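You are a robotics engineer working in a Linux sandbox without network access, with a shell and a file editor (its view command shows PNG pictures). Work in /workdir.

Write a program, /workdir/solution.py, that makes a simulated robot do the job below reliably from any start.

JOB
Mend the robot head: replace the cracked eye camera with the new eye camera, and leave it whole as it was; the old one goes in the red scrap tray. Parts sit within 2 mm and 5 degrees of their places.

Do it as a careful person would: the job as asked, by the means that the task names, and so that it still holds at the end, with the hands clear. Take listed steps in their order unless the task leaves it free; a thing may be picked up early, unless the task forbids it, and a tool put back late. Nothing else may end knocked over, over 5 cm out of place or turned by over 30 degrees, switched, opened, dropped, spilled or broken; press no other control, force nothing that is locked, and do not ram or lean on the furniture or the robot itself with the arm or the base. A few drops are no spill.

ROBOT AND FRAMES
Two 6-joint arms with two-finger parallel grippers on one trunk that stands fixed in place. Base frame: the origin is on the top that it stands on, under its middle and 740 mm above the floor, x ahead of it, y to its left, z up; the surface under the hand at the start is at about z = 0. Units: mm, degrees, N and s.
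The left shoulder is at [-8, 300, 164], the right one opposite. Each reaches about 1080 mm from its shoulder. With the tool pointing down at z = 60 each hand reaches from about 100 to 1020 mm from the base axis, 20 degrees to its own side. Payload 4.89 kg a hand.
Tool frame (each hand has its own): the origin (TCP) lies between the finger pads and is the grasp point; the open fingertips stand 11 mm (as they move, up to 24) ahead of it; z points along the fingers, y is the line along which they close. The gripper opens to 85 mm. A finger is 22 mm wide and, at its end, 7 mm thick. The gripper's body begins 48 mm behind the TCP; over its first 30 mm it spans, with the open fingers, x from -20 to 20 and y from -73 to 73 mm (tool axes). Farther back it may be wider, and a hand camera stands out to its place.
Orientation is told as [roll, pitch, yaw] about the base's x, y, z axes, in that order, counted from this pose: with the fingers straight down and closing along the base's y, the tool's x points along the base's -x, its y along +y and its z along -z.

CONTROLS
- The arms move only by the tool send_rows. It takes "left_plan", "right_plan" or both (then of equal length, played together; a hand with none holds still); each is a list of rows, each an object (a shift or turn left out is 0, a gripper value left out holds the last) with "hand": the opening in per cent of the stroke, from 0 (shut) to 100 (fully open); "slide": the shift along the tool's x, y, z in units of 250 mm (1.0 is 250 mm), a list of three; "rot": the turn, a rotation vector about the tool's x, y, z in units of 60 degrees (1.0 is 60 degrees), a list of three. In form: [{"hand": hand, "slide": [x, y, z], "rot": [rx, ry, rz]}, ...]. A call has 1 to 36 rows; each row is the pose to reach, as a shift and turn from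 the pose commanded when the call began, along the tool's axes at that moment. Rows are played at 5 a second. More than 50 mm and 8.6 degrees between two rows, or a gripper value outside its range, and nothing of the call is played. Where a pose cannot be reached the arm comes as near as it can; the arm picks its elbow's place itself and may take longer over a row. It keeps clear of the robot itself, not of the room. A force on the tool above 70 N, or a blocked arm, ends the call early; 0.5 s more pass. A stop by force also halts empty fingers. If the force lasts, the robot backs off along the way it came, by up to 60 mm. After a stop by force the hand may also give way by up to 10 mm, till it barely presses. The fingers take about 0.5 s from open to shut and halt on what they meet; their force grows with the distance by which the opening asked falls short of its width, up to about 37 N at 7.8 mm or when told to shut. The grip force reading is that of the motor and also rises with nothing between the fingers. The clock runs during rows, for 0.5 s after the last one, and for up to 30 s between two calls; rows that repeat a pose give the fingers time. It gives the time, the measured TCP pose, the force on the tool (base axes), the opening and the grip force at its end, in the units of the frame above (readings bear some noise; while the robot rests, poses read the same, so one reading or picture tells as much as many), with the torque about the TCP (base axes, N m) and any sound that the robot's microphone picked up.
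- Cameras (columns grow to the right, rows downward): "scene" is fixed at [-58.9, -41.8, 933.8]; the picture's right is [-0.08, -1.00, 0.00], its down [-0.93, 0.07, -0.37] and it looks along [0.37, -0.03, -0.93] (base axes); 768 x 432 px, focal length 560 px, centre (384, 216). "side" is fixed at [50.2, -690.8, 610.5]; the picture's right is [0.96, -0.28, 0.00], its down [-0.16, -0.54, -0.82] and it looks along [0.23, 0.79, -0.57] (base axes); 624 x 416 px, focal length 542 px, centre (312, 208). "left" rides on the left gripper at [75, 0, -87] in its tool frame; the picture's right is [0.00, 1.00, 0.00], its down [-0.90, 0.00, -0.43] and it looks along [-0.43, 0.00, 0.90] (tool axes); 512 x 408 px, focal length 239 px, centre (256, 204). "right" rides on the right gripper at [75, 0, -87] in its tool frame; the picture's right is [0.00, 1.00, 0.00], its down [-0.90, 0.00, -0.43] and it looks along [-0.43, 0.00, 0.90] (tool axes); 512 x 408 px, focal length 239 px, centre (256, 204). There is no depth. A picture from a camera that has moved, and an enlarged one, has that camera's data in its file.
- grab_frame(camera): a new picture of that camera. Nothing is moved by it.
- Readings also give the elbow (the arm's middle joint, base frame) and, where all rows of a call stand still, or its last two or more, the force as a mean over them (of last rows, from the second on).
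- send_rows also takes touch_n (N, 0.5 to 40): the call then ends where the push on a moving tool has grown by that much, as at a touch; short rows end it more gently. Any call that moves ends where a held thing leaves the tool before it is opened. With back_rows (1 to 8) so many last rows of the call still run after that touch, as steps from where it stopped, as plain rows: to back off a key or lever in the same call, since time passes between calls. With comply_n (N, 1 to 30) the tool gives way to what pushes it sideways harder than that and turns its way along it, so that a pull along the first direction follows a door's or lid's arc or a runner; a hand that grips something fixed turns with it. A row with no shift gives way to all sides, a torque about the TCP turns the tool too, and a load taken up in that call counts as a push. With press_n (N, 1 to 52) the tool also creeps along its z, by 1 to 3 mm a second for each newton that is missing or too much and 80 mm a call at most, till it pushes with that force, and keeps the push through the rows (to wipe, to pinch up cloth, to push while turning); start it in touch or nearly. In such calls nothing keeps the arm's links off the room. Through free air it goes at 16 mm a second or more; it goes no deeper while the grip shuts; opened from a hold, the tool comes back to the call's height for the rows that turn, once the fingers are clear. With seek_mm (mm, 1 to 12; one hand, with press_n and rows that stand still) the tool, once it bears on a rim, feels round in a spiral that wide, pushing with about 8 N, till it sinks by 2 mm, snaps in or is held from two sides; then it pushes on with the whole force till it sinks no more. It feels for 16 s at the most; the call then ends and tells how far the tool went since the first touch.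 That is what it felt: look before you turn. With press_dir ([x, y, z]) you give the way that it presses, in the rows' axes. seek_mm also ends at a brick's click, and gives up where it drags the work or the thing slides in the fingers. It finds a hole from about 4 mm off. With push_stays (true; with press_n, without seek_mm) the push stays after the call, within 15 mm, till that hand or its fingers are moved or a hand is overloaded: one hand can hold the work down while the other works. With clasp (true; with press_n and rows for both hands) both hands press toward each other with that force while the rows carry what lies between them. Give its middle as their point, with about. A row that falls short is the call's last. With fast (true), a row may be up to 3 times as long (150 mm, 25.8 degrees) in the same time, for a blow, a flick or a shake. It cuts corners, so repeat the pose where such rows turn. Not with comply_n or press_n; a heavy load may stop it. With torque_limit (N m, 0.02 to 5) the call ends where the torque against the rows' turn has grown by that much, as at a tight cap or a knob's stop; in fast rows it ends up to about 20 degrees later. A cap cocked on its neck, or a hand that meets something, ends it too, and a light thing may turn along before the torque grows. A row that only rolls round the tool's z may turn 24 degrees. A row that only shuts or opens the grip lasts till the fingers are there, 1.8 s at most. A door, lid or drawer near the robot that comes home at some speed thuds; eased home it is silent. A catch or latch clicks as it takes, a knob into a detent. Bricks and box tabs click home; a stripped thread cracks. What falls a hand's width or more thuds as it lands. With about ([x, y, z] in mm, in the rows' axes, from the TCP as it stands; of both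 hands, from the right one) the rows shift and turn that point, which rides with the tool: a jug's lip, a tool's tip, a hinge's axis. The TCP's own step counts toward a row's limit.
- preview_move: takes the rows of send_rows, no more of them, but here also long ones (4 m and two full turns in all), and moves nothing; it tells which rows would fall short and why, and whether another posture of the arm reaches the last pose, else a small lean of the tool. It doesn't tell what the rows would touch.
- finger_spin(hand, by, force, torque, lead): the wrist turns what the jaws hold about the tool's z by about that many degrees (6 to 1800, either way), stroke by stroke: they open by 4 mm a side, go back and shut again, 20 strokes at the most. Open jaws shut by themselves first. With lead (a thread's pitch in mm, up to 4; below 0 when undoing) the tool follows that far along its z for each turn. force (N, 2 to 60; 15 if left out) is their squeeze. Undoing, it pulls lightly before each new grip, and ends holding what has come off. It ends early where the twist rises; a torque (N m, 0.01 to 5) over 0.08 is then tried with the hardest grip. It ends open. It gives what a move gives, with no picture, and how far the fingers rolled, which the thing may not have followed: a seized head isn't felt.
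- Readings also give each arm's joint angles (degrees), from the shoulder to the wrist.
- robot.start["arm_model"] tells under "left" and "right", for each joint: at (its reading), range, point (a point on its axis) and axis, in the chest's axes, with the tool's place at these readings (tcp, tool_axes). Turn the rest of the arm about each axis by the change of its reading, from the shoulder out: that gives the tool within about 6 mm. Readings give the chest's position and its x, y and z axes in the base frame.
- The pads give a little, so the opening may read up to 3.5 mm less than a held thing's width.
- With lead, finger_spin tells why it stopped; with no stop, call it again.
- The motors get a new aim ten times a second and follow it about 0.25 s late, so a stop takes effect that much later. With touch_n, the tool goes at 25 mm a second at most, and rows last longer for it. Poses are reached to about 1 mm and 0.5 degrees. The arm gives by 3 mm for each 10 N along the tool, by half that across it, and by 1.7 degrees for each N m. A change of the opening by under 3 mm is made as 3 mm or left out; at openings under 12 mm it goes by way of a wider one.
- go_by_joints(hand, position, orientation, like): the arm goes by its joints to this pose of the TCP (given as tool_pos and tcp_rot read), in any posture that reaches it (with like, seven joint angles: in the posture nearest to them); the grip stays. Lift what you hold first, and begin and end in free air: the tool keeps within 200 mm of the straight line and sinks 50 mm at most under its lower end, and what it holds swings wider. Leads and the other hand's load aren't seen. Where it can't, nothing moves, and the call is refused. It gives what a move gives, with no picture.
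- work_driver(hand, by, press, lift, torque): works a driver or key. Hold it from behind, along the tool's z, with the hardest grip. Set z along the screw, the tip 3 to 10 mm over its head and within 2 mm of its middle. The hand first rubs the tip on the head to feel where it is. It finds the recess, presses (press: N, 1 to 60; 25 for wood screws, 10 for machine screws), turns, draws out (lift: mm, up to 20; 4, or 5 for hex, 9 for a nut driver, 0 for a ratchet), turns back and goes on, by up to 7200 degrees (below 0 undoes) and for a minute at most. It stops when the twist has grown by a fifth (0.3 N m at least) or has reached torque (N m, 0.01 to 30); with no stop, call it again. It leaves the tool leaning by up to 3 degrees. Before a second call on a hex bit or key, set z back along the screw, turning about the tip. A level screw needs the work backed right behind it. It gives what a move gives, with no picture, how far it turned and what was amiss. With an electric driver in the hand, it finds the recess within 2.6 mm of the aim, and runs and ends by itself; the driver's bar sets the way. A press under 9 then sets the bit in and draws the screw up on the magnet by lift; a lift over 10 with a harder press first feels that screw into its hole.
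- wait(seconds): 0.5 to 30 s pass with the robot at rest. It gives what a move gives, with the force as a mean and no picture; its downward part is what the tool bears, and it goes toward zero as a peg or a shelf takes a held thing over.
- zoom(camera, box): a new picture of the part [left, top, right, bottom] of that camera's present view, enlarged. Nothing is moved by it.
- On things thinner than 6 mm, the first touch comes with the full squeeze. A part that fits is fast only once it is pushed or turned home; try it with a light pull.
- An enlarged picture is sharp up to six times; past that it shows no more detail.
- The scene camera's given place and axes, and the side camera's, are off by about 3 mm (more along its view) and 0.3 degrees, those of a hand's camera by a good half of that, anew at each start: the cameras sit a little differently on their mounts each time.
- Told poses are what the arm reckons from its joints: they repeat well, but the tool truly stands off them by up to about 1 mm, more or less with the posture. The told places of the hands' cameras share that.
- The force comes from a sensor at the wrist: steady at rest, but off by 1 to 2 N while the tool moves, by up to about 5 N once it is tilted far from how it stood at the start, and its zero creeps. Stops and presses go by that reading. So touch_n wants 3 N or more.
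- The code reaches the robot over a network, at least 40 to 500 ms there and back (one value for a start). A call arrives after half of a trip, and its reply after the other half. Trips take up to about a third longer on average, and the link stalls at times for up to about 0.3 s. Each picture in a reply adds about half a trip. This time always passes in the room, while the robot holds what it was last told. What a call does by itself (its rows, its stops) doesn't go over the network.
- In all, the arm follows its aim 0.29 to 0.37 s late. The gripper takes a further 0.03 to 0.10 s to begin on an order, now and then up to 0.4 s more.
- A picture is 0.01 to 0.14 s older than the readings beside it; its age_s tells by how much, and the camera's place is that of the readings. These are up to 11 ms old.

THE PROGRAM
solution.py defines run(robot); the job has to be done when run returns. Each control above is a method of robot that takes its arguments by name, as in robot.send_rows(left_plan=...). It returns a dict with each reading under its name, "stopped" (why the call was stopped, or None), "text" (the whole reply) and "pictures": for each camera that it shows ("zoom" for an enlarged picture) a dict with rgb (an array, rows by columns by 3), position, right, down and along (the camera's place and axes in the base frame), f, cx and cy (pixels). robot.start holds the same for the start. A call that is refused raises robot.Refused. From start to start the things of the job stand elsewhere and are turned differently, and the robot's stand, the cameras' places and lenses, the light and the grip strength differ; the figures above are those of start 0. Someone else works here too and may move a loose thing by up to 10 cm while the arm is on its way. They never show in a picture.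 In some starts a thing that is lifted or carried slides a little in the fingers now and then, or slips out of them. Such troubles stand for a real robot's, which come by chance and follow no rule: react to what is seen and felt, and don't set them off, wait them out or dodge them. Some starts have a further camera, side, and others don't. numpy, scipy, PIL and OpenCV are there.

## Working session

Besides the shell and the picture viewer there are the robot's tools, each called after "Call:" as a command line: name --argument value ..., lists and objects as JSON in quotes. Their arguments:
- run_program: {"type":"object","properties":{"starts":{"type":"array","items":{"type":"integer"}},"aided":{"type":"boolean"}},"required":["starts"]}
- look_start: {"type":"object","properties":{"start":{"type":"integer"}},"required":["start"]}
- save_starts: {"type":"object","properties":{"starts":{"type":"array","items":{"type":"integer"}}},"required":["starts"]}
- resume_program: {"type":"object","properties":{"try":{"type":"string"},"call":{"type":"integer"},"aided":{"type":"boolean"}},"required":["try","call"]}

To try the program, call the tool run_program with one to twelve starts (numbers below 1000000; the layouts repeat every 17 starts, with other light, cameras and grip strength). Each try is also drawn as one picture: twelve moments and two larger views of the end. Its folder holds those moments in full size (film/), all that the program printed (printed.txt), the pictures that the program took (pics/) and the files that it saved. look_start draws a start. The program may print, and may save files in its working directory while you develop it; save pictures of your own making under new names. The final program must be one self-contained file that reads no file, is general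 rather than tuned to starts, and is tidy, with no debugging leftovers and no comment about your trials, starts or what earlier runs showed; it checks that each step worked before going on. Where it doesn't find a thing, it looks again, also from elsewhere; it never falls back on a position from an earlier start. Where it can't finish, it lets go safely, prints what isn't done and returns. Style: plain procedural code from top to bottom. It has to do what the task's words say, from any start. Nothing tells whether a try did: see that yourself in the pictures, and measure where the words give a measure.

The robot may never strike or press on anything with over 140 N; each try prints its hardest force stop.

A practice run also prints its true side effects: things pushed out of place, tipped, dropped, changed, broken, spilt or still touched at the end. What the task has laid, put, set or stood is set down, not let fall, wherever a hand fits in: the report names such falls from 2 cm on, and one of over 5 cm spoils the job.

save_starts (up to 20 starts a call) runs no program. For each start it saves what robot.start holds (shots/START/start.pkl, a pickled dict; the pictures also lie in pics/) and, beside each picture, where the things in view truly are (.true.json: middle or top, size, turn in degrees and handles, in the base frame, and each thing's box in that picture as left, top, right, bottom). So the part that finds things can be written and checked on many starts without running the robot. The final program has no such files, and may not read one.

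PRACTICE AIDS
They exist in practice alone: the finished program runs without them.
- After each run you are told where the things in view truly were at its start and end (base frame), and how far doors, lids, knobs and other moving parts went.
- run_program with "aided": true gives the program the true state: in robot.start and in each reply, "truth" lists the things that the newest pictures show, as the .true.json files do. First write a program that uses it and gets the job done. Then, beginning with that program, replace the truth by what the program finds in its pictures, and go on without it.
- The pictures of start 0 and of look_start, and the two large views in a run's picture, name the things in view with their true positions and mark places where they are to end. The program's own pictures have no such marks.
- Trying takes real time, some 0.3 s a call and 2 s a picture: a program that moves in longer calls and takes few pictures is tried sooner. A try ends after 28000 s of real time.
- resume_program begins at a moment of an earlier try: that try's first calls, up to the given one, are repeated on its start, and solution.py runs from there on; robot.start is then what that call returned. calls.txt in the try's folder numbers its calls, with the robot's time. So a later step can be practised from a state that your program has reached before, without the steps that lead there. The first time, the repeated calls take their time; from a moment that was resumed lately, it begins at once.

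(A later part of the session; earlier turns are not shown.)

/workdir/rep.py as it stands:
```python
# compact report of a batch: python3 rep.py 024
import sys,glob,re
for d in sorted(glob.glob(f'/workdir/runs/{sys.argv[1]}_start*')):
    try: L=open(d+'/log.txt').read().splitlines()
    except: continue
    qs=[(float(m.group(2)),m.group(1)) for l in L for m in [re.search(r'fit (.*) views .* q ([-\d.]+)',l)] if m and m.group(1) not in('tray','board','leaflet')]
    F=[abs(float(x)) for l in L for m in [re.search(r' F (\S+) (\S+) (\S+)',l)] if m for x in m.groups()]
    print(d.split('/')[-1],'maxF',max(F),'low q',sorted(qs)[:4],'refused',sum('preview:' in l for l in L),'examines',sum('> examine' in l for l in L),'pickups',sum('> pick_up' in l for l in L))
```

```bash
cd /workdir && python3 rep.py 026; grep -v preview runs/026_start46/log.txt | grep -v 'fit \(head\|tray\|board\|leaflet\)' | grep -v '   play' | grep -v '> \(pick_up\|set_down\)'| sed -n '/c22[0-9]\] > make_handy/,/c372\] PRINT/p' | cut -c1-140
```

```text
026_start45 maxF 15.4 low q [(0.8, 'head'), (0.82, 'cap'), (0.82, 'cap'), (0.82, 'cracked eye')] refused 0 examines 1 pickups 6
026_start46 maxF 8.3 low q [(-0.46, 'new eye'), (0.79, 'cap'), (0.79, 'new eye'), (0.81, 'cracked eye')] refused 2 examines 3 pickups 27
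026_start47 maxF 19.2 low q [(-0.26, 'cap'), (0.74, 'cap'), (0.77, 'cap'), (0.8, 'cracked eye')] refused 0 examines 2 pickups 7
026_start48 maxF 19.4 low q [(-0.28, 'cap'), (0.78, 'cap'), (0.78, 'cap'), (0.79, 'cap')] refused 0 examines 2 pickups 7
026_start49 maxF 17.1 low q [(0.74, 'cap'), (0.76, 'cap'), (0.81, 'cracked eye'), (0.82, 'cracked eye')] refused 0 examines 1 pickups 5
026_start50 maxF 19.1 low q [(0.13, 'cap'), (0.46, 'cap'), (0.5, 'cap'), (0.51, 'cap')] refused 0 examines 8 pickups 6
[303 c224] > make_handy new eye
[303 c225]   grasp new eye use 0 width 24 gap 35 in part 0.0 0.0 15.1 0.0 0.0 90.0 lean 1
[303 c226]   grasp new eye use 0 width 24 gap 35 in part 0.0 0.0 15.1 0.0 0.0 90.0 lean 1
[315 c232]   fit new eye views [46] q -0.46 -> 312.5 -201.1 20.6 0.1 1.0 159.8 moved 0.0 0.0
[315 c232] PRINT Trouble: the new eye is not where it was.
[315 c232] > recover
[320 c235] > survey
[329 c247] > locate new eye
[329 c247]   stray ['295.0 -285.0 11.0 s0.46', '373.3 -380.7 50.6 s0.19', '325.0 -325.0 11.0 s0.11']
[329 c247] > examine new eye
[341 c259]   loose at 295.0 -285.0 11.0
[341 c259]   fit new eye views [50, 51, 52] q 0.79 -> 290.4 -284.8 11.1 179.8 0.1 -124.5 moved 0.0 0.0
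[341 c259] > make_handy new eye
[341 c260]   grasp new eye use 2 width 24 gap 35 in part -0.0 -0.0 -15.1 180.0 0.0 -90.0 lean 0
[341 c261]   grasp new eye use 2 width 24 gap 35 in part -0.0 -0.0 -15.1 180.0 0.0 -90.0 lean 0
[357 c266]   fit new eye views [53] q 0.92 -> 290.6 -284.8 10.9 -179.8 -0.1 -124.6 moved 0.3 0.5
[365 c271]   fit new eye views [54] q 0.92 -> 291.0 -284.7 34.9 179.8 0.0 -124.6 moved 0.5 0.2
[365 c271]   grip 0.1 0.1 -15.5 179.9 0.2 -90.1
[372 c277]   fit new eye views [56] q 0.92 -> 319.7 -241.5 45.3 -179.8 0.0 -119.9 moved 0.1 0.1
[372 c277]   grip 0.1 0.1 -15.6 179.9 0.0 -90.2
[380 c282]   fit new eye views [57] q 0.90 -> 318.7 -241.0 11.6 -179.6 -0.2 -119.9 moved 1.7 0.3
[380 c283]   grasp new eye use 2 width 24 gap 35 in part -0.0 -0.0 -15.1 180.0 0.0 -90.0 lean 0
[380 c284]   grasp new eye use 2 width 24 gap 35 in part -0.0 -0.0 -15.1 180.0 0.0 -90.0 lean 0
[388 c289]   fit new eye views [58] q 0.93 -> 318.5 -241.2 11.1 -179.6 -0.1 -119.9 moved 0.6 0.1
[396 c294]   fit new eye views [59] q 0.91 -> 319.5 -241.9 35.3 -179.9 -0.3 -119.7 moved 1.5 0.2
[396 c294]   grip 0.2 1.2 -16.0 -179.9 0.2 -90.0
[400 c299]   fit new eye views [61] q 0.91 -> 319.5 -241.7 46.6 -179.2 -0.3 -119.7 moved 0.1 0.7
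[400 c299]   grip 0.2 0.9 -16.0 -179.8 -0.6 -90.0
[409 c304]   fit new eye views [62] q 0.89 -> 319.2 -241.4 10.9 -179.6 -0.1 -120.3 moved 0.3 0.3
[409 c305]   grasp new eye use 2 width 30 gap 41 in part -0.0 -6.0 -17.1 180.0 0.0 180.0 lean 0
[409 c306]   grasp new eye use 2 width 30 gap 41 in part -0.0 -6.0 -17.1 180.0 0.0 180.0 lean 0
[419 c311]   fit new eye views [63] q 0.93 -> 318.8 -241.4 11.5 -179.9 -0.1 -120.3 moved 0.7 0.3
[427 c316]   fit new eye views [64] q 0.87 -> 318.5 -241.4 35.3 179.7 0.3 -120.3 moved 0.6 0.6
[427 c316]   grip 0.1 -6.0 -17.7 179.9 -0.6 179.9
[435 c322]   fit new eye views [66] q 0.86 -> 299.7 -192.0 45.9 179.9 -0.2 -119.8 moved 0.0 0.0
[435 c322]   grip 0.1 -6.0 -17.7 179.9 -0.6 179.8
[444 c327]   fit new eye views [67] q 0.89 -> 299.6 -192.1 11.8 -179.9 -0.1 -119.8 moved 0.4 0.2
[444 c328]   grasp new eye use 2 width 24 gap 35 in part -0.0 -0.0 -15.1 180.0 0.0 -90.0 lean 0
[444 c329]   grasp new eye use 2 width 24 gap 35 in part -0.0 -0.0 -15.1 180.0 0.0 -90.0 lean 0
[454 c334]   fit new eye views [68] q 0.91 -> 299.9 -192.0 11.3 -179.6 -0.2 -119.8 moved 0.6 0.3
[462 c339]   fit new eye views [69] q 0.92 -> 300.5 -192.4 34.8 180.0 -0.4 -119.9 moved 1.1 0.4
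[462 c339]   grip 0.1 0.7 -16.0 180.0 0.4 -90.0
[466 c344]   fit new eye views [71] q 0.92 -> 300.1 -192.4 46.2 179.9 -0.4 -119.9 moved 0.1 0.0
[466 c344]   grip 0.1 0.6 -16.0 180.0 0.4 -90.0
[475 c349]   fit new eye views [72] q 0.93 -> 299.6 -191.9 10.6 179.8 -0.1 -119.8 moved 0.2 0.3
[475 c350]   grasp new eye use 2 width 30 gap 41 in part -0.0 -6.0 -17.1 180.0 0.0 180.0 lean 0
[475 c351]   grasp new eye use 2 width 30 gap 41 in part -0.0 -6.0 -17.1 180.0 0.0 180.0 lean 0
[485 c356]   fit new eye views [73] q 0.89 -> 299.3 -191.4 11.4 -179.8 -0.0 -119.9 moved 1.0 0.4
[493 c361]   fit new eye views [74] q 0.87 -> 299.7 -191.6 36.5 -179.6 0.2 -119.9 moved 0.3 0.2
[493 c361]   grip 0.2 -6.0 -16.9 -180.0 -0.2 -179.9
[500 c367]   fit new eye views [76] q 0.87 -> 349.6 -162.0 45.9 179.9 0.2 -120.0 moved 0.2 0.3
[500 c367]   grip 0.1 -6.0 -16.7 -179.9 -0.5 -179.9
[509 c372]   fit new eye views [77] q 0.89 -> 349.9 -162.3 12.1 -180.0 0.0 -119.8 moved 0.3 0.3
[509 c372] PRINT Trouble: the new eye could not be stood up.
```

```bash
cd /workdir && grep -v 'fit \(head\|tray\|board\|leaflet\)' runs/026_start46/log.txt | grep -v '   play' | grep -B9 -m1 'no place'| cut -c1-170; echo; grep -v preview runs/026_start50/log.txt | grep -v 'fit \(head\|tray\|board\|leaflet\)' | grep -v '   play' | sed -n '/cap slipped/,/put_in cap/p' | cut -c1-150 | head -60
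```

```text
[1170 c849]   fit new eye views [181] q 0.92 -> 347.4 30.6 46.2 179.9 -0.1 159.9 moved 0.1 0.1
[1170 c849]   grip -0.2 -0.9 -15.0 180.0 -0.1 89.7
[1179 c854]   fit new eye views [182] q 0.85 -> 347.2 30.8 11.1 179.4 0.0 159.9 moved 0.2 0.5
[1179 c855]   grasp new eye use 2 width 24 gap 35 in part -0.0 -0.0 -15.1 180.0 0.0 -90.0 lean 1
[1179 c855] > pick_up new eye
[1179 c856]   grasp new eye use 2 width 24 gap 35 in part -0.0 -0.0 -15.1 180.0 0.0 -90.0 lean 1
[1192 c862]   fit new eye views [183] q 0.91 -> 347.0 29.8 10.6 179.0 -0.3 160.0 moved 1.1 0.6
[1200 c867]   fit new eye views [184] q 0.92 -> 347.4 30.1 36.2 178.3 -0.5 160.0 moved 0.3 0.6
[1200 c867]   grip 0.2 0.2 -14.8 -180.0 0.6 -90.1
[1200 c867] PRINT Trouble: there is no place to set the new eye down.

[288 c246] PRINT Trouble: the cap slipped out of the fingers.
[288 c246] > recover
[290 c249] > survey
[297 c261] > locate cap
[297 c261]   stray ['505.0 35.0 31.3 s0.42', '505.0 -175.0 31.3 s0.40', '505.0 -65.0 31.3 s0.36', '265.0 -595.0 31.3 s0.33', '389.2 -82.6 142.3 s0.33'
[297 c261] > examine cap
[307 c273]   loose at 505.0 35.0 31.3
[307 c273]   fit cap views [54, 55, 56] q 0.51 -> 552.6 26.9 61.3 177.1 41.4 -101.0 moved 0.0 0.0
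[307 c273] > examine cap
[331 c289]   loose at 505.0 -175.0 31.3
[331 c289]   fit cap views [57, 58, 59] q 0.57 -> 546.8 -190.0 64.8 140.0 1.7 91.3 moved 0.0 0.0
[331 c289] > examine cap
[345 c301]   loose at 389.2 -82.6 142.3
[345 c301]   fit cap views [60, 61, 62] q 0.13 -> 419.2 -79.5 171.8 123.6 -50.1 95.8 moved 0.0 0.0
[366 c318]   stray ['505.0 -25.0 31.3 s0.46', '505.0 -175.0 31.3 s0.41', '545.0 -285.0 31.3 s0.33', '495.0 65.0 31.3 s0.22']
[366 c318] > examine cap
[381 c332]   loose at 505.0 -25.0 31.3
[381 c332]   fit cap views [67, 68, 69] q 0.59 -> 538.4 -56.0 59.7 119.3 0.3 91.1 moved 0.0 0.0
[381 c332] > examine cap
[402 c347]   loose at 545.0 -285.0 31.3
[402 c347]   fit cap views [70, 71, 72] q 0.46 -> 552.9 -219.3 64.6 -154.3 -10.0 -70.2 moved 0.0 0.0
[402 c347] > examine cap
[416 c359]   loose at 495.0 65.0 31.3
[416 c359]   fit cap views [73, 74, 75] q 0.50 -> 535.3 43.7 67.6 133.5 -11.4 91.4 moved 0.0 0.0
[416 c359] > survey
[444 c387]   stray ['55.0 -165.0 31.3 s0.56', '45.0 -285.0 31.3 s0.43', '225.0 -595.0 31.3 s0.32', '325.0 -595.0 31.3 s0.32', '425.0 -595.0 31.3 s0.23
[444 c387] > examine cap
[456 c399]   loose at 55.0 -165.0 31.3
[456 c399]   fit cap views [83, 84, 85] q 0.91 -> 46.0 -135.3 -0.5 -0.3 0.1 -79.5 moved 0.0 0.0
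[456 c399] > make_handy cap
[456 c400]   grasp cap use 0 width 40 gap 51 in part 0.0 -12.0 63.5 0.0 0.0 90.0 lean 0
[456 c400] > pick_up cap
[456 c401]   grasp cap use 0 width 40 gap 51 in part 0.0 -12.0 63.5 0.0 0.0 90.0 lean 0
[465 c405]   fit cap views [86] q 0.86 -> 46.8 -135.2 -0.6 -0.2 0.1 -79.5 moved 0.8 0.1
[473 c410]   fit cap views [87] q 0.78 -> 46.5 -135.5 23.6 -0.2 0.1 -79.4 moved 1.0 0.4
[473 c410]   grip -0.1 -12.3 64.4 0.0 0.2 89.6
[473 c410] > put_in cap
```

```bash
cd /workdir && ls && wc -l src/*.py && cat src/g_planning.py
```

```text
ba.pkl
ba.py
ba2.pkl
ba2.py
build.py
cases
devlib.py
dims.json
dims.py
drop.py
drop_cfg.py
dv.py
e1.py
ed.py
ex1.py
ex2.py
ex3.py
ex4.py
ex5.py
ex6.py
ex7.py
hook.py
m1.png
m2.png
mc.py
mkdrop.sh
mont.py
pics
probe.py
probe_links.pkl
probe_set.pkl
rep.py
runs
shots
showlog.py
solution.py
src
src_018
st.py
start0
states.pkl
t1.py
t10.py
t11.py
t12.py
t13.py
t14.py
t15.py
t16.py
t17.py
t18.py
t19.py
t2.py
t20.py
t21.py
t3.py
t4.py
t5.py
t6.py
t7.py
t8.py
t9.py
vv.py
  173 src/a_geometry.py
  120 src/b_things.py
  118 src/c_edges.py
  199 src/d_colours.py
  296 src/e_arm.py
  293 src/f_looking.py
  211 src/g_planning.py
  196 src/h_handling.py
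  191 src/i_job.py
 1797 total
# ---------------------------------------------------------------- choosing grasps and resting places

FROM_ABOVE = turn('z', 90) @ DOWN
BACK_OFF, WALL = 48, 3
ATTITUDES = {'eye': [turn(*tip) for tip in (('x', 0), ('x', -90), ('y', 90), ('y', -90), ('x', 90), ('x', 180))],
             'ear': [turn('x', angle) for angle in (0, -90, 90)],
             'cap': [turn(*tip) for tip in (('x', 0), ('x', -90), ('y', 90), ('y', -90), ('x', 90))]}
PUSHING = [turn('z', toward) @ turn('y', lean) @ turn('z', yaw - toward) @ DOWN for lean in (0, 25, 50)
           for toward in range(0, 360, 45 if lean else 360) for yaw in (0, 45, -45, 90, -90, 135, -135, 180)]


def grasps_round(pinch, width, face, for_seat=False, angles=range(-180, 180, 5)):
    """Tool poses in a part's frame that close along the y axis of pinch on faces of that size, width apart.

    Each row holds the pose, the width, the share of the face that the pads cover, their sideways offset
    and whether the part can be put into its seat with this grasp.
    """
    shares = np.linspace(-0.45, 0.45, 9)
    spots, rows = np.array([(x, 0, z) for x in shares * face[0] for z in shares * face[1]]), []
    asides, depths = (0, -4, 4, -8, 8), (9.5, 7, 5, 3, 1, -1.5, -4)
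    for angle, flip, aside, depth in itertools.product(angles, (0, 180), asides, depths):
        tip = turn('y', angle) @ turn('z', flip) @ shift(aside, 0, depth)
        local = apply(inverse(tip), spots)
        cover = np.mean((np.abs(local[:, 0]) < 11) & (local[:, 2] < 0))
        if cover > 0.25:
            seats = for_seat and flip == 0 and abs(angle) <= 25 and abs(aside) <= 4 and cover > 0.6
            rows.append((pinch @ tip @ shift(0, 0, -tip_reach(width)), width, cover, abs(aside), seats))
    return rows


@functools.cache
def grasp_table(kind):
    if kind == 'eye':
        rows = (grasps_round(FROM_ABOVE, 24, (18, 23), True)
                + grasps_round(shift(0, -6, 0) @ DOWN, 30, (15, 15))
                + grasps_round(shift(0, 0, -4) @ turn('x', 90) @ DOWN, 31, (13, 9)))
    elif kind == 'ear':
        rows = (grasps_round(shift(0, 0, 6) @ FROM_ABOVE, 30, (13, 12), True)
                + grasps_round(shift(0, 0, 14) @ DOWN, 13, (20, 22)))
    else:
        rows = [row for yaw in (0, -30, 30, -60, 60, -90, 90)
                for row in grasps_round(KNOB @ shift(0, 0, 10) @ turn('z', yaw) @ FROM_ABOVE, 40, (10, 19), True)]
        for wall in shift(0, 44.5, 10), shift(50.5, -5, 10) @ turn('z', 90), shift(-50.5, -5, 10) @ turn('z', 90):
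            rows += grasps_round(wall, WALL, (24, 20), angles=range(-55, 56, 5))
    return [np.array(column) for column in zip(*rows)]


def lean_of(tools):
    return np.degrees(np.arccos(np.clip(-tools[..., 2, 2], -1, 1)))


def clear_of_table(tools, widths):
    """Which of these tool poses keep the fingers and the camera off the table."""
    lowest = (tools[:, 2, 3] + tools[:, 2, 2] * tip_reach(widths) - 11 * np.abs(tools[:, 2, 0])
              - (widths / 2 + 7) * np.abs(tools[:, 2, 1]))
    return (lowest > 1.4) & ((tools @ (81, 0, -100, 1))[:, 2] > 38) & (lean_of(tools) < 62)


def resting(shape, attitude):
    """The pose of the shape on the table, turned like the attitude, with its middle over the origin."""
    return shift(*-apply(attitude, shape['middle'])[:2], -apply(attitude, shape['corners'])[:, 2].min()) @ attitude


def backed(tool, by=BACK_OFF):
    return tool @ shift(0, 0, -by)


def way_in(tool):
    return [backed(tool), tool]


def way_down(tool):
    return [raised(tool, 35), tool, backed(tool), at_height(backed(tool), cruise_height(tool))]


def opening_at(tool, width, obstacles, between_fingers=()):
    """An opening with which the fingers get to the tool pose and away again, or None."""
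    obstacles = obstacles + [(ROBOT, np.eye(4))]
    if not (posture(tool)[0] and posture(backed(tool))[0]) or clearance(spheres_at(tool, width), obstacles) < 1.4:
        return None
    for gap in (width + 11, width + 5.5):
        sweep = np.vstack([spheres_at(backed(tool, by), gap) for by in (0, 12, 28, BACK_OFF)])
        if clearance(sweep, [*obstacles, *between_fingers]) > 1.4:
            return gap
    return None


def suits_seat(part, grasp, width):
    """Is there room for the fingers when the part is put into its seat with this grasp?"""
    head = job.places['head']
    rest = [pair for pair in job.fitted.items() if pair[0] != part and comes_before(pair[0], part)]
    tool = head @ SEATS[job.seat_of[part]] @ grasp
    return opening_at(tool, width, [(head_model(tuple(sorted(rest))), head), *only('leaflet')]) is not None


def comes_before(first, second):
    """May the first part be in the head while the second is put in?"""
    order = ('eye', 'cap', 'ear')
    return order.index(kind_of(first)) <= order.index(kind_of(second)) and first != 'cracked eye'


def grasp_choices(part, pose, obstacles):
    """Yields (pose, grasp, width, opening, use) for the ways to take the part, the most useful first."""
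    grasps, widths, cover, aside, for_seat = grasp_table(kind_of(part))
    off = lean_of(grasps)
    rests = [resting(SHAPES[part], attitude) @ grasps for attitude in ATTITUDES[kind_of(part)]]
    rests = np.array([np.where(clear_of_table(tools, widths), lean_of(tools), np.inf) for tools in rests])
    use, least = np.where(for_seat, READY, np.where(rests[0] < 90, STANDABLE, MOVABLE)), rests.min(0)
    poses = [pose, pose @ turn('z', 180)] if kind_of(part) == 'ear' else [pose]
    choices = []
    for number, pose in enumerate(poses):
        tools = pose @ grasps
        lean = lean_of(tools)
        cost = np.choose(use, [off + 0.3 * lean, 300 + np.maximum(off, lean) + 0.2 * lean,
                               600 + 0.3 * off + 0.7 * np.maximum(least, lean)])
        cost += 50 * (1 - cover) + aside + 25 * number + 20 * np.abs(grasps[:, 2, 1]) + 10 * np.abs(grasps[:, 1, 1])
        choices += [(cost[k], k, pose) for k in np.flatnonzero(clear_of_table(tools, widths) & (least < 90))]
    for _, k, pose in sorted(choices, key=lambda choice: choice[0]):
        gap = opening_at(pose @ grasps[k], widths[k], obstacles, [(SHAPES[part], pose)] if widths[k] > WALL else [])
        if gap and (use[k] != READY or part == 'cracked eye' or suits_seat(part, grasps[k], widths[k])):
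            yield pose, grasps[k], widths[k], gap, use[k]


def plan_grasp(part, pose, obstacles):
    return first_reachable(grasp_choices(part, pose, obstacles), lambda choice: way_in(choice[0] @ choice[1]))


def room_round(points, obstacles):
    """How much room there is for the hand at these places."""
    return np.min([distance_to(points + height * UP, *thing) for height in (3, 20, 60)
                   for thing in obstacles + [(ROBOT, np.eye(4))]] + [wall_distance(points) - 25], axis=0)


def push_choices(part):
    """Yields (start, end, opening) for pushes with the fingertips that bring the part to roomier ground."""
    shape, pose, obstacles = SHAPES[part], job.places[part], things(part)
    skin, middle = apply(pose, shape['skin']), apply(pose, shape['middle'])
    low, high = skin[:, 2].min(), skin[:, 2].max()
    ways, far = np.c_[circle(2), np.zeros(24)], 75 if low < 15 else 30
    behind = (ways @ (middle - skin).T).max(1)
    cost = 0.4 * behind - room_round(middle + far * ways, obstacles).clip(None, 70)
    cost += (260 - norm((middle + far * ways - SHOULDER)[:, :2])).clip(0)
    for number in np.argsort(cost):
        way = ways[number]
        if all(distance_to(skin + share * far * way, *thing).min() > -1 for share in (0.1, 0.4) for thing in obstacles):
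            for attitude in PUSHING:
                start = shift(*middle - (behind[number] + 17) * way) @ attitude @ shift(0, 0, -tip_reach(0))
                fingers = spheres_at(start, 6)
                start = raised(start, (0.4 * low + 0.6 * high) - (fingers[:, 2] - fingers[:, 3]).min())
                gap = opening_at(start, 0, obstacles, [(shape, pose)])
                path = [shift(*share * far * way) @ start for share in (0.3, 0.6, 1)]
                if gap and all(opening_at(tool, gap - 5.5, obstacles) for tool in path):
                    yield start, path[-1], gap


def free_spots(radius):
    """Bare places on the table with that much room round them: near, roomy and so far unused ones first."""
    cells = CELLS[job.bare]
    reach = norm(cells[:, :2] - SHOULDER[:2])
    within = (reach > 270) & (reach < 740) & (cells[:, 0] > 140) & (cells[:, 0] < 440) & (cells[:, 1] < 300)
    cells, elbow_room = cells[within], job.elbow_room[job.bare][within]
    room = room_round(cells, things())
    cost = norm(cells - job.aim[:3, 3]) + 0.7 * norm(cells - job.places['head'][:3, 3])
    cost += 6 * (radius + 45 - room).clip(0) + (160 - wall_distance(cells)).clip(0)
    cost += 10 * (radius - elbow_room).clip(0) + 4 * (240 - norm(cells[:, :2] - LEFT_PARK[:2])).clip(0)
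    cost += 60 * sum(norm(cells[:, :2] - spot[:2]) < 45 for spot in job.used_spots)
    spots = []
    for cell in cells[np.argsort(cost)][room[np.argsort(cost)] > radius]:
        if all(norm(cell - other) > 45 for other in spots):
            spots.append(cell)
    return spots[:12]


def rest_choices(spots, attitudes):
    """Yields (pose, opening) for the ways to set the held part down on the spots, with little turning first."""
    shape, now = SHAPES[job.held], posture(job.aim)[1]
    for attitude, spot in itertools.product(attitudes, spots):
        poses = [shift(*spot) @ turn('z', yaw) @ resting(shape, attitude) for yaw in range(0, 360, 20)]
        for pose in sorted(poses, key=lambda pose: abs(posture(pose @ inverse(job.grip))[1] - now)):
            gap = opening_at(pose @ inverse(job.grip), job.width, things())
            if gap:
                yield pose, gap


def can_take(part, pose, use):
    """Could the part be taken from this pose with a grasp that is at least that useful?"""
    choice = next(grasp_choices(part, pose, things(part)), None)
    return (choice is not None and choice[4] <= use
            and reachable([tool_at((*OPEN_SPACE, 200), 20), *way_in(choice[0] @ choice[1])]))


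def handy(part, pose):
    """Would the job get on if the part lay in this pose?"""
    if tilt(pose) > 5:
        return can_take(part, pose, STANDABLE)
    tools = [pose @ shift(0, 0, 30) @ FROM_ABOVE @ turn('z', spare) for spare in (-25, 25)]
    roomy = all(posture(tool)[0] and clearance(spheres_at(tool, 45), things() + [(ROBOT, np.eye(4))]) > 4
                for tool in tools)
    return (roomy and reachable([tool_at((*OPEN_SPACE, 200), 20), tools[0]])
            and (kind_of(part) != 'eye' or can_take(part, pose @ NODDING, READY)))


def plan_rest(*wishes):
    """The first of the choices for setting the held part down that the arm can reach."""
    for choices in wishes:
        choice = first_reachable(choices, lambda choice: way_down(choice[0] @ inverse(job.grip)))
        if choice:
            return choice
    raise Mishap(f'there is no place to set the {job.held} down')
```

```bash
cd /workdir && cat src/h_handling.py src/i_job.py
```

```text
# ---------------------------------------------------------------- handling parts

ENTRY = {'eye': 8.3, 'ear': 12.0, 'cap': 40.0}


def close_on(part, grasp, width):
    """Shuts the fingers on the part and checks that they hold it."""
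    job.force_zero = read_force()
    set_fingers(0)
    if abs(read_gap() - width) > min(3.5, 0.7 * width):
        set_fingers(width + 8)
        raise Mishap(f'the fingers did not close on the {part} as they should')
    job.held, job.width, job.grip, job.dropped = part, read_gap(), inverse(grasp), False


def let_go(gap):
    """Opens the fingers and draws them back.  Gives the pose in which the part was left."""
    pose, job.held = read_tool() @ job.grip, None
    set_fingers(gap)
    move(backed(job.aim), step=8)
    return pose


def felt():
    return read_force() - job.force_zero


def nudge(rise):
    """A small step up or down in which the hand also yields to what pushes it sideways."""
    side = felt()[:2]
    side = 0.13 * side * (norm(side) > 1.2)
    if not play([shift(*side, rise) @ job.aim], free=False):
        raise Mishap('the arm was stopped')


def push_aside(part):
    """Pushes a loose part gently to another place and finds it again."""
    choice = first_reachable(push_choices(part), lambda choice: [*way_in(choice[0]), choice[1], backed(choice[1])])
    if choice is None:
        raise Mishap(f'the fingers cannot get at the {part}')
    start, end, gap = choice
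    travel(backed(start), gap)
    approach(start)
    if not move(end, step=6, free=False, touch_n=6):
        job.bumps = job.bumps[-3:] + [start]
    pushed = job.aim[:3, 3] - start[:3, 3]
    move(backed(job.aim), step=12, free=False, touch_n=10)
    if not examine(part, lose_track(part) + 0.85 * pushed):
        raise Mishap(f'the {part} is not where it was pushed')


def grasp_for(part):
    """Plans how to take a loose part.  Where it lies too awkwardly, it is first pushed aside."""
    if part not in job.places:
        locate(part)
    for _ in range(4):
        choice = plan_grasp(part, job.places[part], things(part))
        if choice:
            return choice
        push_aside(part)
    raise Mishap(f'the fingers cannot get at the {part}')


def pick_up(part):
    """Takes a loose part and lifts it."""
    job.places[part], grasp, width, gap, job.use = grasp_for(part)
    travel(backed(job.places[part] @ grasp), gap)
    planned, there = job.places[part], track_part(part, 0.66)
    pose = job.places[part]
    lose_track(part)
    if not there or apart(planned, pose)[1] > 15:
        raise Mishap(f'the {part} is not where it was')
    move(backed(pose @ grasp))
    approach(pose @ grasp)
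    close_on(part, grasp, width)
    if not move(raised(job.aim, 25), step=5, touch_n=12):
        let_go(gap)
        raise Mishap(f'the {part} catches on something')
    measure_grip()


def set_down(pose, gap, ground):
    """Sets the held part down gently in that pose, where the ground has that colour."""
    part = job.held
    travel(raised(pose @ inverse(job.grip), 35))
    check_place(apply(pose, SHAPES[part]['middle']), SHAPES[part]['radius'], ground)
    measure_grip()
    tool = pose @ inverse(job.grip)
    approach(raised(tool, 5))
    job.force_zero = read_force()
    if all(move(raised(tool, -depth), step=1, free=False, touch_n=3) for depth in (7, 20)):
        raise Mishap(f'the {part} met no support')
    if felt()[2] > 3:
        nudge(0.25 * (felt()[2] - 1))
    job.places[part] = let_go(gap)
    job.used_spots.append(pose[:3, 3])
    if not (track_part(part, 0.75) or examine(part, lose_track(part))):
        raise Mishap(f'the {part} did not stay where it was set down')


def check_place(point, radius, colour):
    """Makes sure that the place under the hand still shows nothing but that colour."""
    view = look()
    ring = np.vstack([circle(2 * radius * share) for share in (0.4, 0.8, 1.2)])
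    pixels, _ = project(view, np.c_[ring + point[:2], np.zeros(len(ring))])
    seen = colours_at(colours_without(view, carried(view['tool']), 4), pixels)
    if np.sum((seen != colour) & (seen != UNSEEN)) > 6 + 0.15 * np.sum(seen == colour):
        raise Mishap('the place is not as it was')


def park():
    """Sets the held part down on the bare table: upright if it can be done, and handy to take up again."""
    part, spots = job.held, free_spots(SHAPES[job.held]['radius'] + 12)
    attitudes = [attitude for attitude in ATTITUDES[kind_of(part)] if lean_of(attitude @ inverse(job.grip)) < 70]
    attitudes.sort(key=lambda attitude: lean_of(attitude @ inverse(job.grip)) * (tilt(attitude) > 0))
    good = (choice for choice in rest_choices(spots, attitudes) if handy(part, choice[0]))
    set_down(*plan_rest(good, rest_choices(spots, attitudes)), WOOD)


def pull_out(part):
    """Takes a part out of the head, straight up and without lifting the head."""
    seat = SEATS[job.fitted[part]]
    choice = plan_grasp(part, job.places['head'] @ seat, things('head') + [head_without(part)])
    if choice is None:
        raise Mishap(f'the fingers cannot get at the {part}')
    pose, grasp, width, gap, _ = choice
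    seat = inverse(job.places['head']) @ pose
    tool = pose @ grasp
    travel(at_height(tool, cruise_height(tool)), gap)
    measure_head()
    approach(raised(job.places['head'] @ seat @ grasp, 22))
    measure_head()
    check_seat(part)
    approach(job.places['head'] @ seat @ grasp)
    close_on(part, grasp, width)
    start = read_tool()[2, 3]
    nudge(0)
    while kind_of(part) != 'cap' and read_tool()[2, 3] - start < ENTRY[kind_of(part)]:
        if felt()[2] < -12:
            while felt()[2] < -2:
                nudge(-1.5)
            let_go(gap)
            raise Mishap(f'the {part} sticks')
        nudge(1.2 if felt()[2] < -1.5 or read_tool()[2, 3] - start < 3 else 2.5)
    job.seat_of[part] = job.fitted.pop(part)
    if not move(raised(job.aim, 46 if part == 'cap' else 22), step=5, touch_n=10):
        raise Mishap(f'the {part} catches on the head')


def push_home(part, height):
    """Pushes the held part down till the TCP is at that height and the part has snapped in.  Tells whether it did."""
    for _ in range(24):
        left, force = read_tool()[2, 3] - height, felt()[2]
        if part == 'cap' and force > 4 and left < 1.3 or part != 'cap' and 'snap' in job.sounds:
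            return True
        if force > (13 if left > ENTRY[kind_of(part)] - 1.5 or part == 'cap' else 30) or left < -4:
            return force > 30 and abs(left) < 1.5
        nudge(-1.3)
    return False


def put_in(part):
    """Puts the held part into its seat and lets go of it."""
    seat, entry = SEATS[job.seat_of[part]], ENTRY[kind_of(part)]

    def seated():
        return job.places['head'] @ seat @ inverse(job.grip)

    behind = job.places['head'][:3, 1] * (35 if part == 'cap' else 10)
    travel(shift(*behind) @ at_height(seated(), cruise_height(seated())))
    measure_head()
    measure_grip()
    if part != 'cap':
        approach(raised(seated(), entry + 22))
        measure_head()
        measure_grip()
    if job.use != READY:
        raise Mishap(f'the {part} cannot be made out between the fingers')
    move(at_height(seated(), job.aim[2, 3]))
    gap = opening_at(seated(), job.width, things()) or job.width + 5.5
    approach(raised(seated(), entry + 4))
    job.force_zero, job.sounds = read_force(), ''
    move(raised(seated(), -3), step=2 if part == 'cap' else 1.2, free=False, touch_n=5)
    height = seated()[2, 3]
    if not push_home(part, height):
        job.use = MOVABLE
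        move(at_height(job.aim, height + entry + 15), step=4, free=False)
        raise Mishap(f'the {part} did not go home')
    if felt()[2] > 3:
        nudge(0.28 * (felt()[2] - 2))
    let_go(gap)
    job.fitted[part] = job.seat_of[part]
    measure_head()
    check_seat(part)


# ---------------------------------------------------------------- the job


def begin(robot):
    job.robot, job.reading, job.sounds = robot, robot.start, ''
    job.camera_offset, job.wood, job.force_zero = np.eye(4), None, np.zeros(3)
    job.places, job.last_seen, job.held, job.use = {}, {}, None, MOVABLE
    job.used_spots, job.bumps, job.dropped = [], [], False
    job.fitted = {'left ear': 'left ear', 'right ear': 'right ear', 'cap': 'cap',
                  'cracked eye': 'left eye', 'sound eye': 'right eye'}
    job.seat_of = {**job.fitted, 'new eye': 'left eye'}
    job.bare, job.wall = np.zeros((2, *CELLS.shape[:2]), bool)
    job.room = np.full(job.bare.shape, 1000.0)
    reset_aim()
    park_left_arm()
    move(tool_at((SURVEYS[0][0][0], job.aim[1, 3], CEILING), 0), 85)


def take_stock():
    survey()
    calibrate()


def make_handy(part):
    """Turns a loose part, setting it down in between, until it can be taken the way it goes into its seat."""
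    for _ in range(5):
        if job.held is None:
            if grasp_for(part)[4] == READY:
                return
            pick_up(part)
        park()
    raise Mishap(f'the {part} could not be stood up')


def take_off(part):
    """Takes a part off the head and leaves it on the table, clear of the other things."""
    if part in job.fitted:
        pull_out(part)
    elif job.held is None:
        if part not in job.places:
            locate(part)
        skin = apply(job.places[part], SHAPES[part]['skin'])
        if min(distance_to(skin, *thing).min() for thing in things(part)) > 20:
            return
        pick_up(part)
    park()


def tell_eyes_apart():
    """Sees which of the two eyes in the open head is the cracked one."""
    head = job.places['head']
    travel(viewpoint(apply(head, (0, -35, 95)), heading(head) + 90, 175, 0.42))
    measure_head()
    view = look(apply(job.places['head'], (0, -35, 95)), 75)
    scores = {seat: likeness(CRACKED_EYE, job.places['head'] @ SEATS[seat], [view])
              - likeness(GOOD_EYE, job.places['head'] @ SEATS[seat], [view]) for seat in ('left eye', 'right eye')}
    sound, cracked = sorted(scores, key=scores.get)
    if scores[cracked] - scores[sound] < 0.2:
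        raise Mishap('the two eyes look alike')
    job.fitted.update({'cracked eye': cracked, 'sound eye': sound})
    job.seat_of.update({'cracked eye': cracked, 'new eye': cracked})


def in_tray(part):
    middle = apply(inverse(job.places['tray']) @ job.places[part], SHAPES[part]['middle'])
    return np.all(np.abs(middle) < (52, 37, 27))


def scrap_cracked_eye():
    part = 'cracked eye'
    if part in job.fitted:
        pull_out(part)
    elif job.held is None:
        job.places.pop(part, None)
        locate(part)
        fell, job.dropped = job.dropped, False
        if in_tray(part) and not (fell and can_take(part, job.places[part], MOVABLE)):
            return
        pick_up(part)
    offsets = sorted(itertools.product((0, -25, 25), (0, -14, 14)), key=norm)
    spots = apply(job.places['tray'], np.c_[offsets, np.full(9, 4)])
    attitudes = [attitude for attitude in ATTITUDES['eye'] if lean_of(attitude @ inverse(job.grip)) < 70]
    leaning = [attitudes[0] @ turn(*lean) for lean in (('x', 25), ('y', 25), ('y', -25), ('x', -25))]
    set_down(*plan_rest(*(rest_choices(spots, [attitude]) for attitude in attitudes + leaning)), RED)
    if not in_tray(part):
        raise Mishap('the cracked eye is not in the tray')


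def install(part):
    if part in job.fitted:
        measure_head()
        return check_seat(part)
    for _ in range(3):
        if job.held and job.use == READY:
            return put_in(part)
        make_handy(part)
        pick_up(part)
    raise Mishap(f'the {part} cannot be taken the way it goes in')


def lift_hand():
    """Gets the hand up to where it is free to travel, if need be by way of a step aside."""
    steps = [(*(far * circle(2)[k]), rise) for far in (60, 130, 240) for k in range(0, 24, 3) for rise in (25, 0)]
    for step in [(0, 0, 0)] + steps:
        aside = shift(*step) @ job.aim
        above = at_height(aside, cruise_height(aside))
        middle = (*OPEN_SPACE, above[2, 3])
        if not any(step) or way_is_clear([job.aim, aside, above], things(), 2):
            if any(reachable([aside, above, last]) for last in (frame(middle, above[:3, :3]), tool_at(middle, 20))):
                for corner in (aside, above):
                    move(corner, step=10, free=False, touch_n=15)
                return


def uncover(part):
    """Sets the cap down elsewhere if it has come to lie where the part was last seen."""
    place = job.last_seen[part]
    if job.held is None and any(distance_to([place], *cap)[0] < 20 for cap in only('cap')):
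        pick_up('cap')
        job.places[part] = frame(place)
        park()
        del job.places[part]
        survey()


def recover():
    """Gets the hand up and clear after a mishap, and looks at everything anew."""
    if job.held is None and read_gap() < 5:
        set_fingers(20)
    lift_hand()
    survey()
    for part in ('cap', 'new eye', 'left ear', 'right ear'):
        if part in job.places:
            others = things(part) + carried(job.table_views[-1]['tool'])
            if likeness(SHAPES[part], job.places[part], job.table_views, others) < (-0.1 if job.held else 0.3):
                lose_track(part)
    for part in ('cap', 'new eye', 'left ear', 'right ear'):
        if lost(part) and part in job.last_seen:
            uncover(part)
            locate(part)


def keep_trying(step, *parts, tries=8):
    """Does a step, and anew after whatever went wrong.  Tells whether it got done."""
    for attempt in range(tries):
        try:
            if attempt:
                recover()
            step(*parts)
            return True
        except Exception as trouble:
            print(f'Trouble: {trouble}.')
    return False


def put_down_here():
    """Lowers what the hand holds onto whatever lies under it, and lets go."""
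    move(raised(job.aim, -job.aim[2, 3]), free=False, touch_n=4)
    let_go(job.width + 8)


def withdraw():
    """Leaves nothing in the hand, and the hand well above the table."""
    if job.held and not keep_trying(park, tries=1) and job.held:
        keep_trying(put_down_here, tries=1)
    lift_hand()
    travel(tool_at((280, -250, CEILING), 0), 85)


STEPS = [('find the head and the tray', take_stock),
         ('stand the new eye up', make_handy, 'new eye'),
         ('take the left ear off', take_off, 'left ear'),
         ('take the right ear off', take_off, 'right ear'),
         ('take the cap off', take_off, 'cap'),
         ('find out which eye is cracked', tell_eyes_apart),
         ('put the cracked eye in the tray', scrap_cracked_eye),
         ('plug the new eye in', install, 'new eye'),
         ('put the cap on', install, 'cap'),
         ('put the right ear on', install, 'right ear'),
         ('put the left ear on', install, 'left ear')]


def run(robot):
    begin(robot)
    for number, (_, step, *parts) in enumerate(STEPS):
        if not keep_trying(step, *parts):
            print('Not done:', '; '.join(words for words, *_ in STEPS[number:]) + '.')
            break
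    else:
        print('The head is mended and the cracked eye is in the tray.')
    keep_trying(withdraw, tries=1)
```

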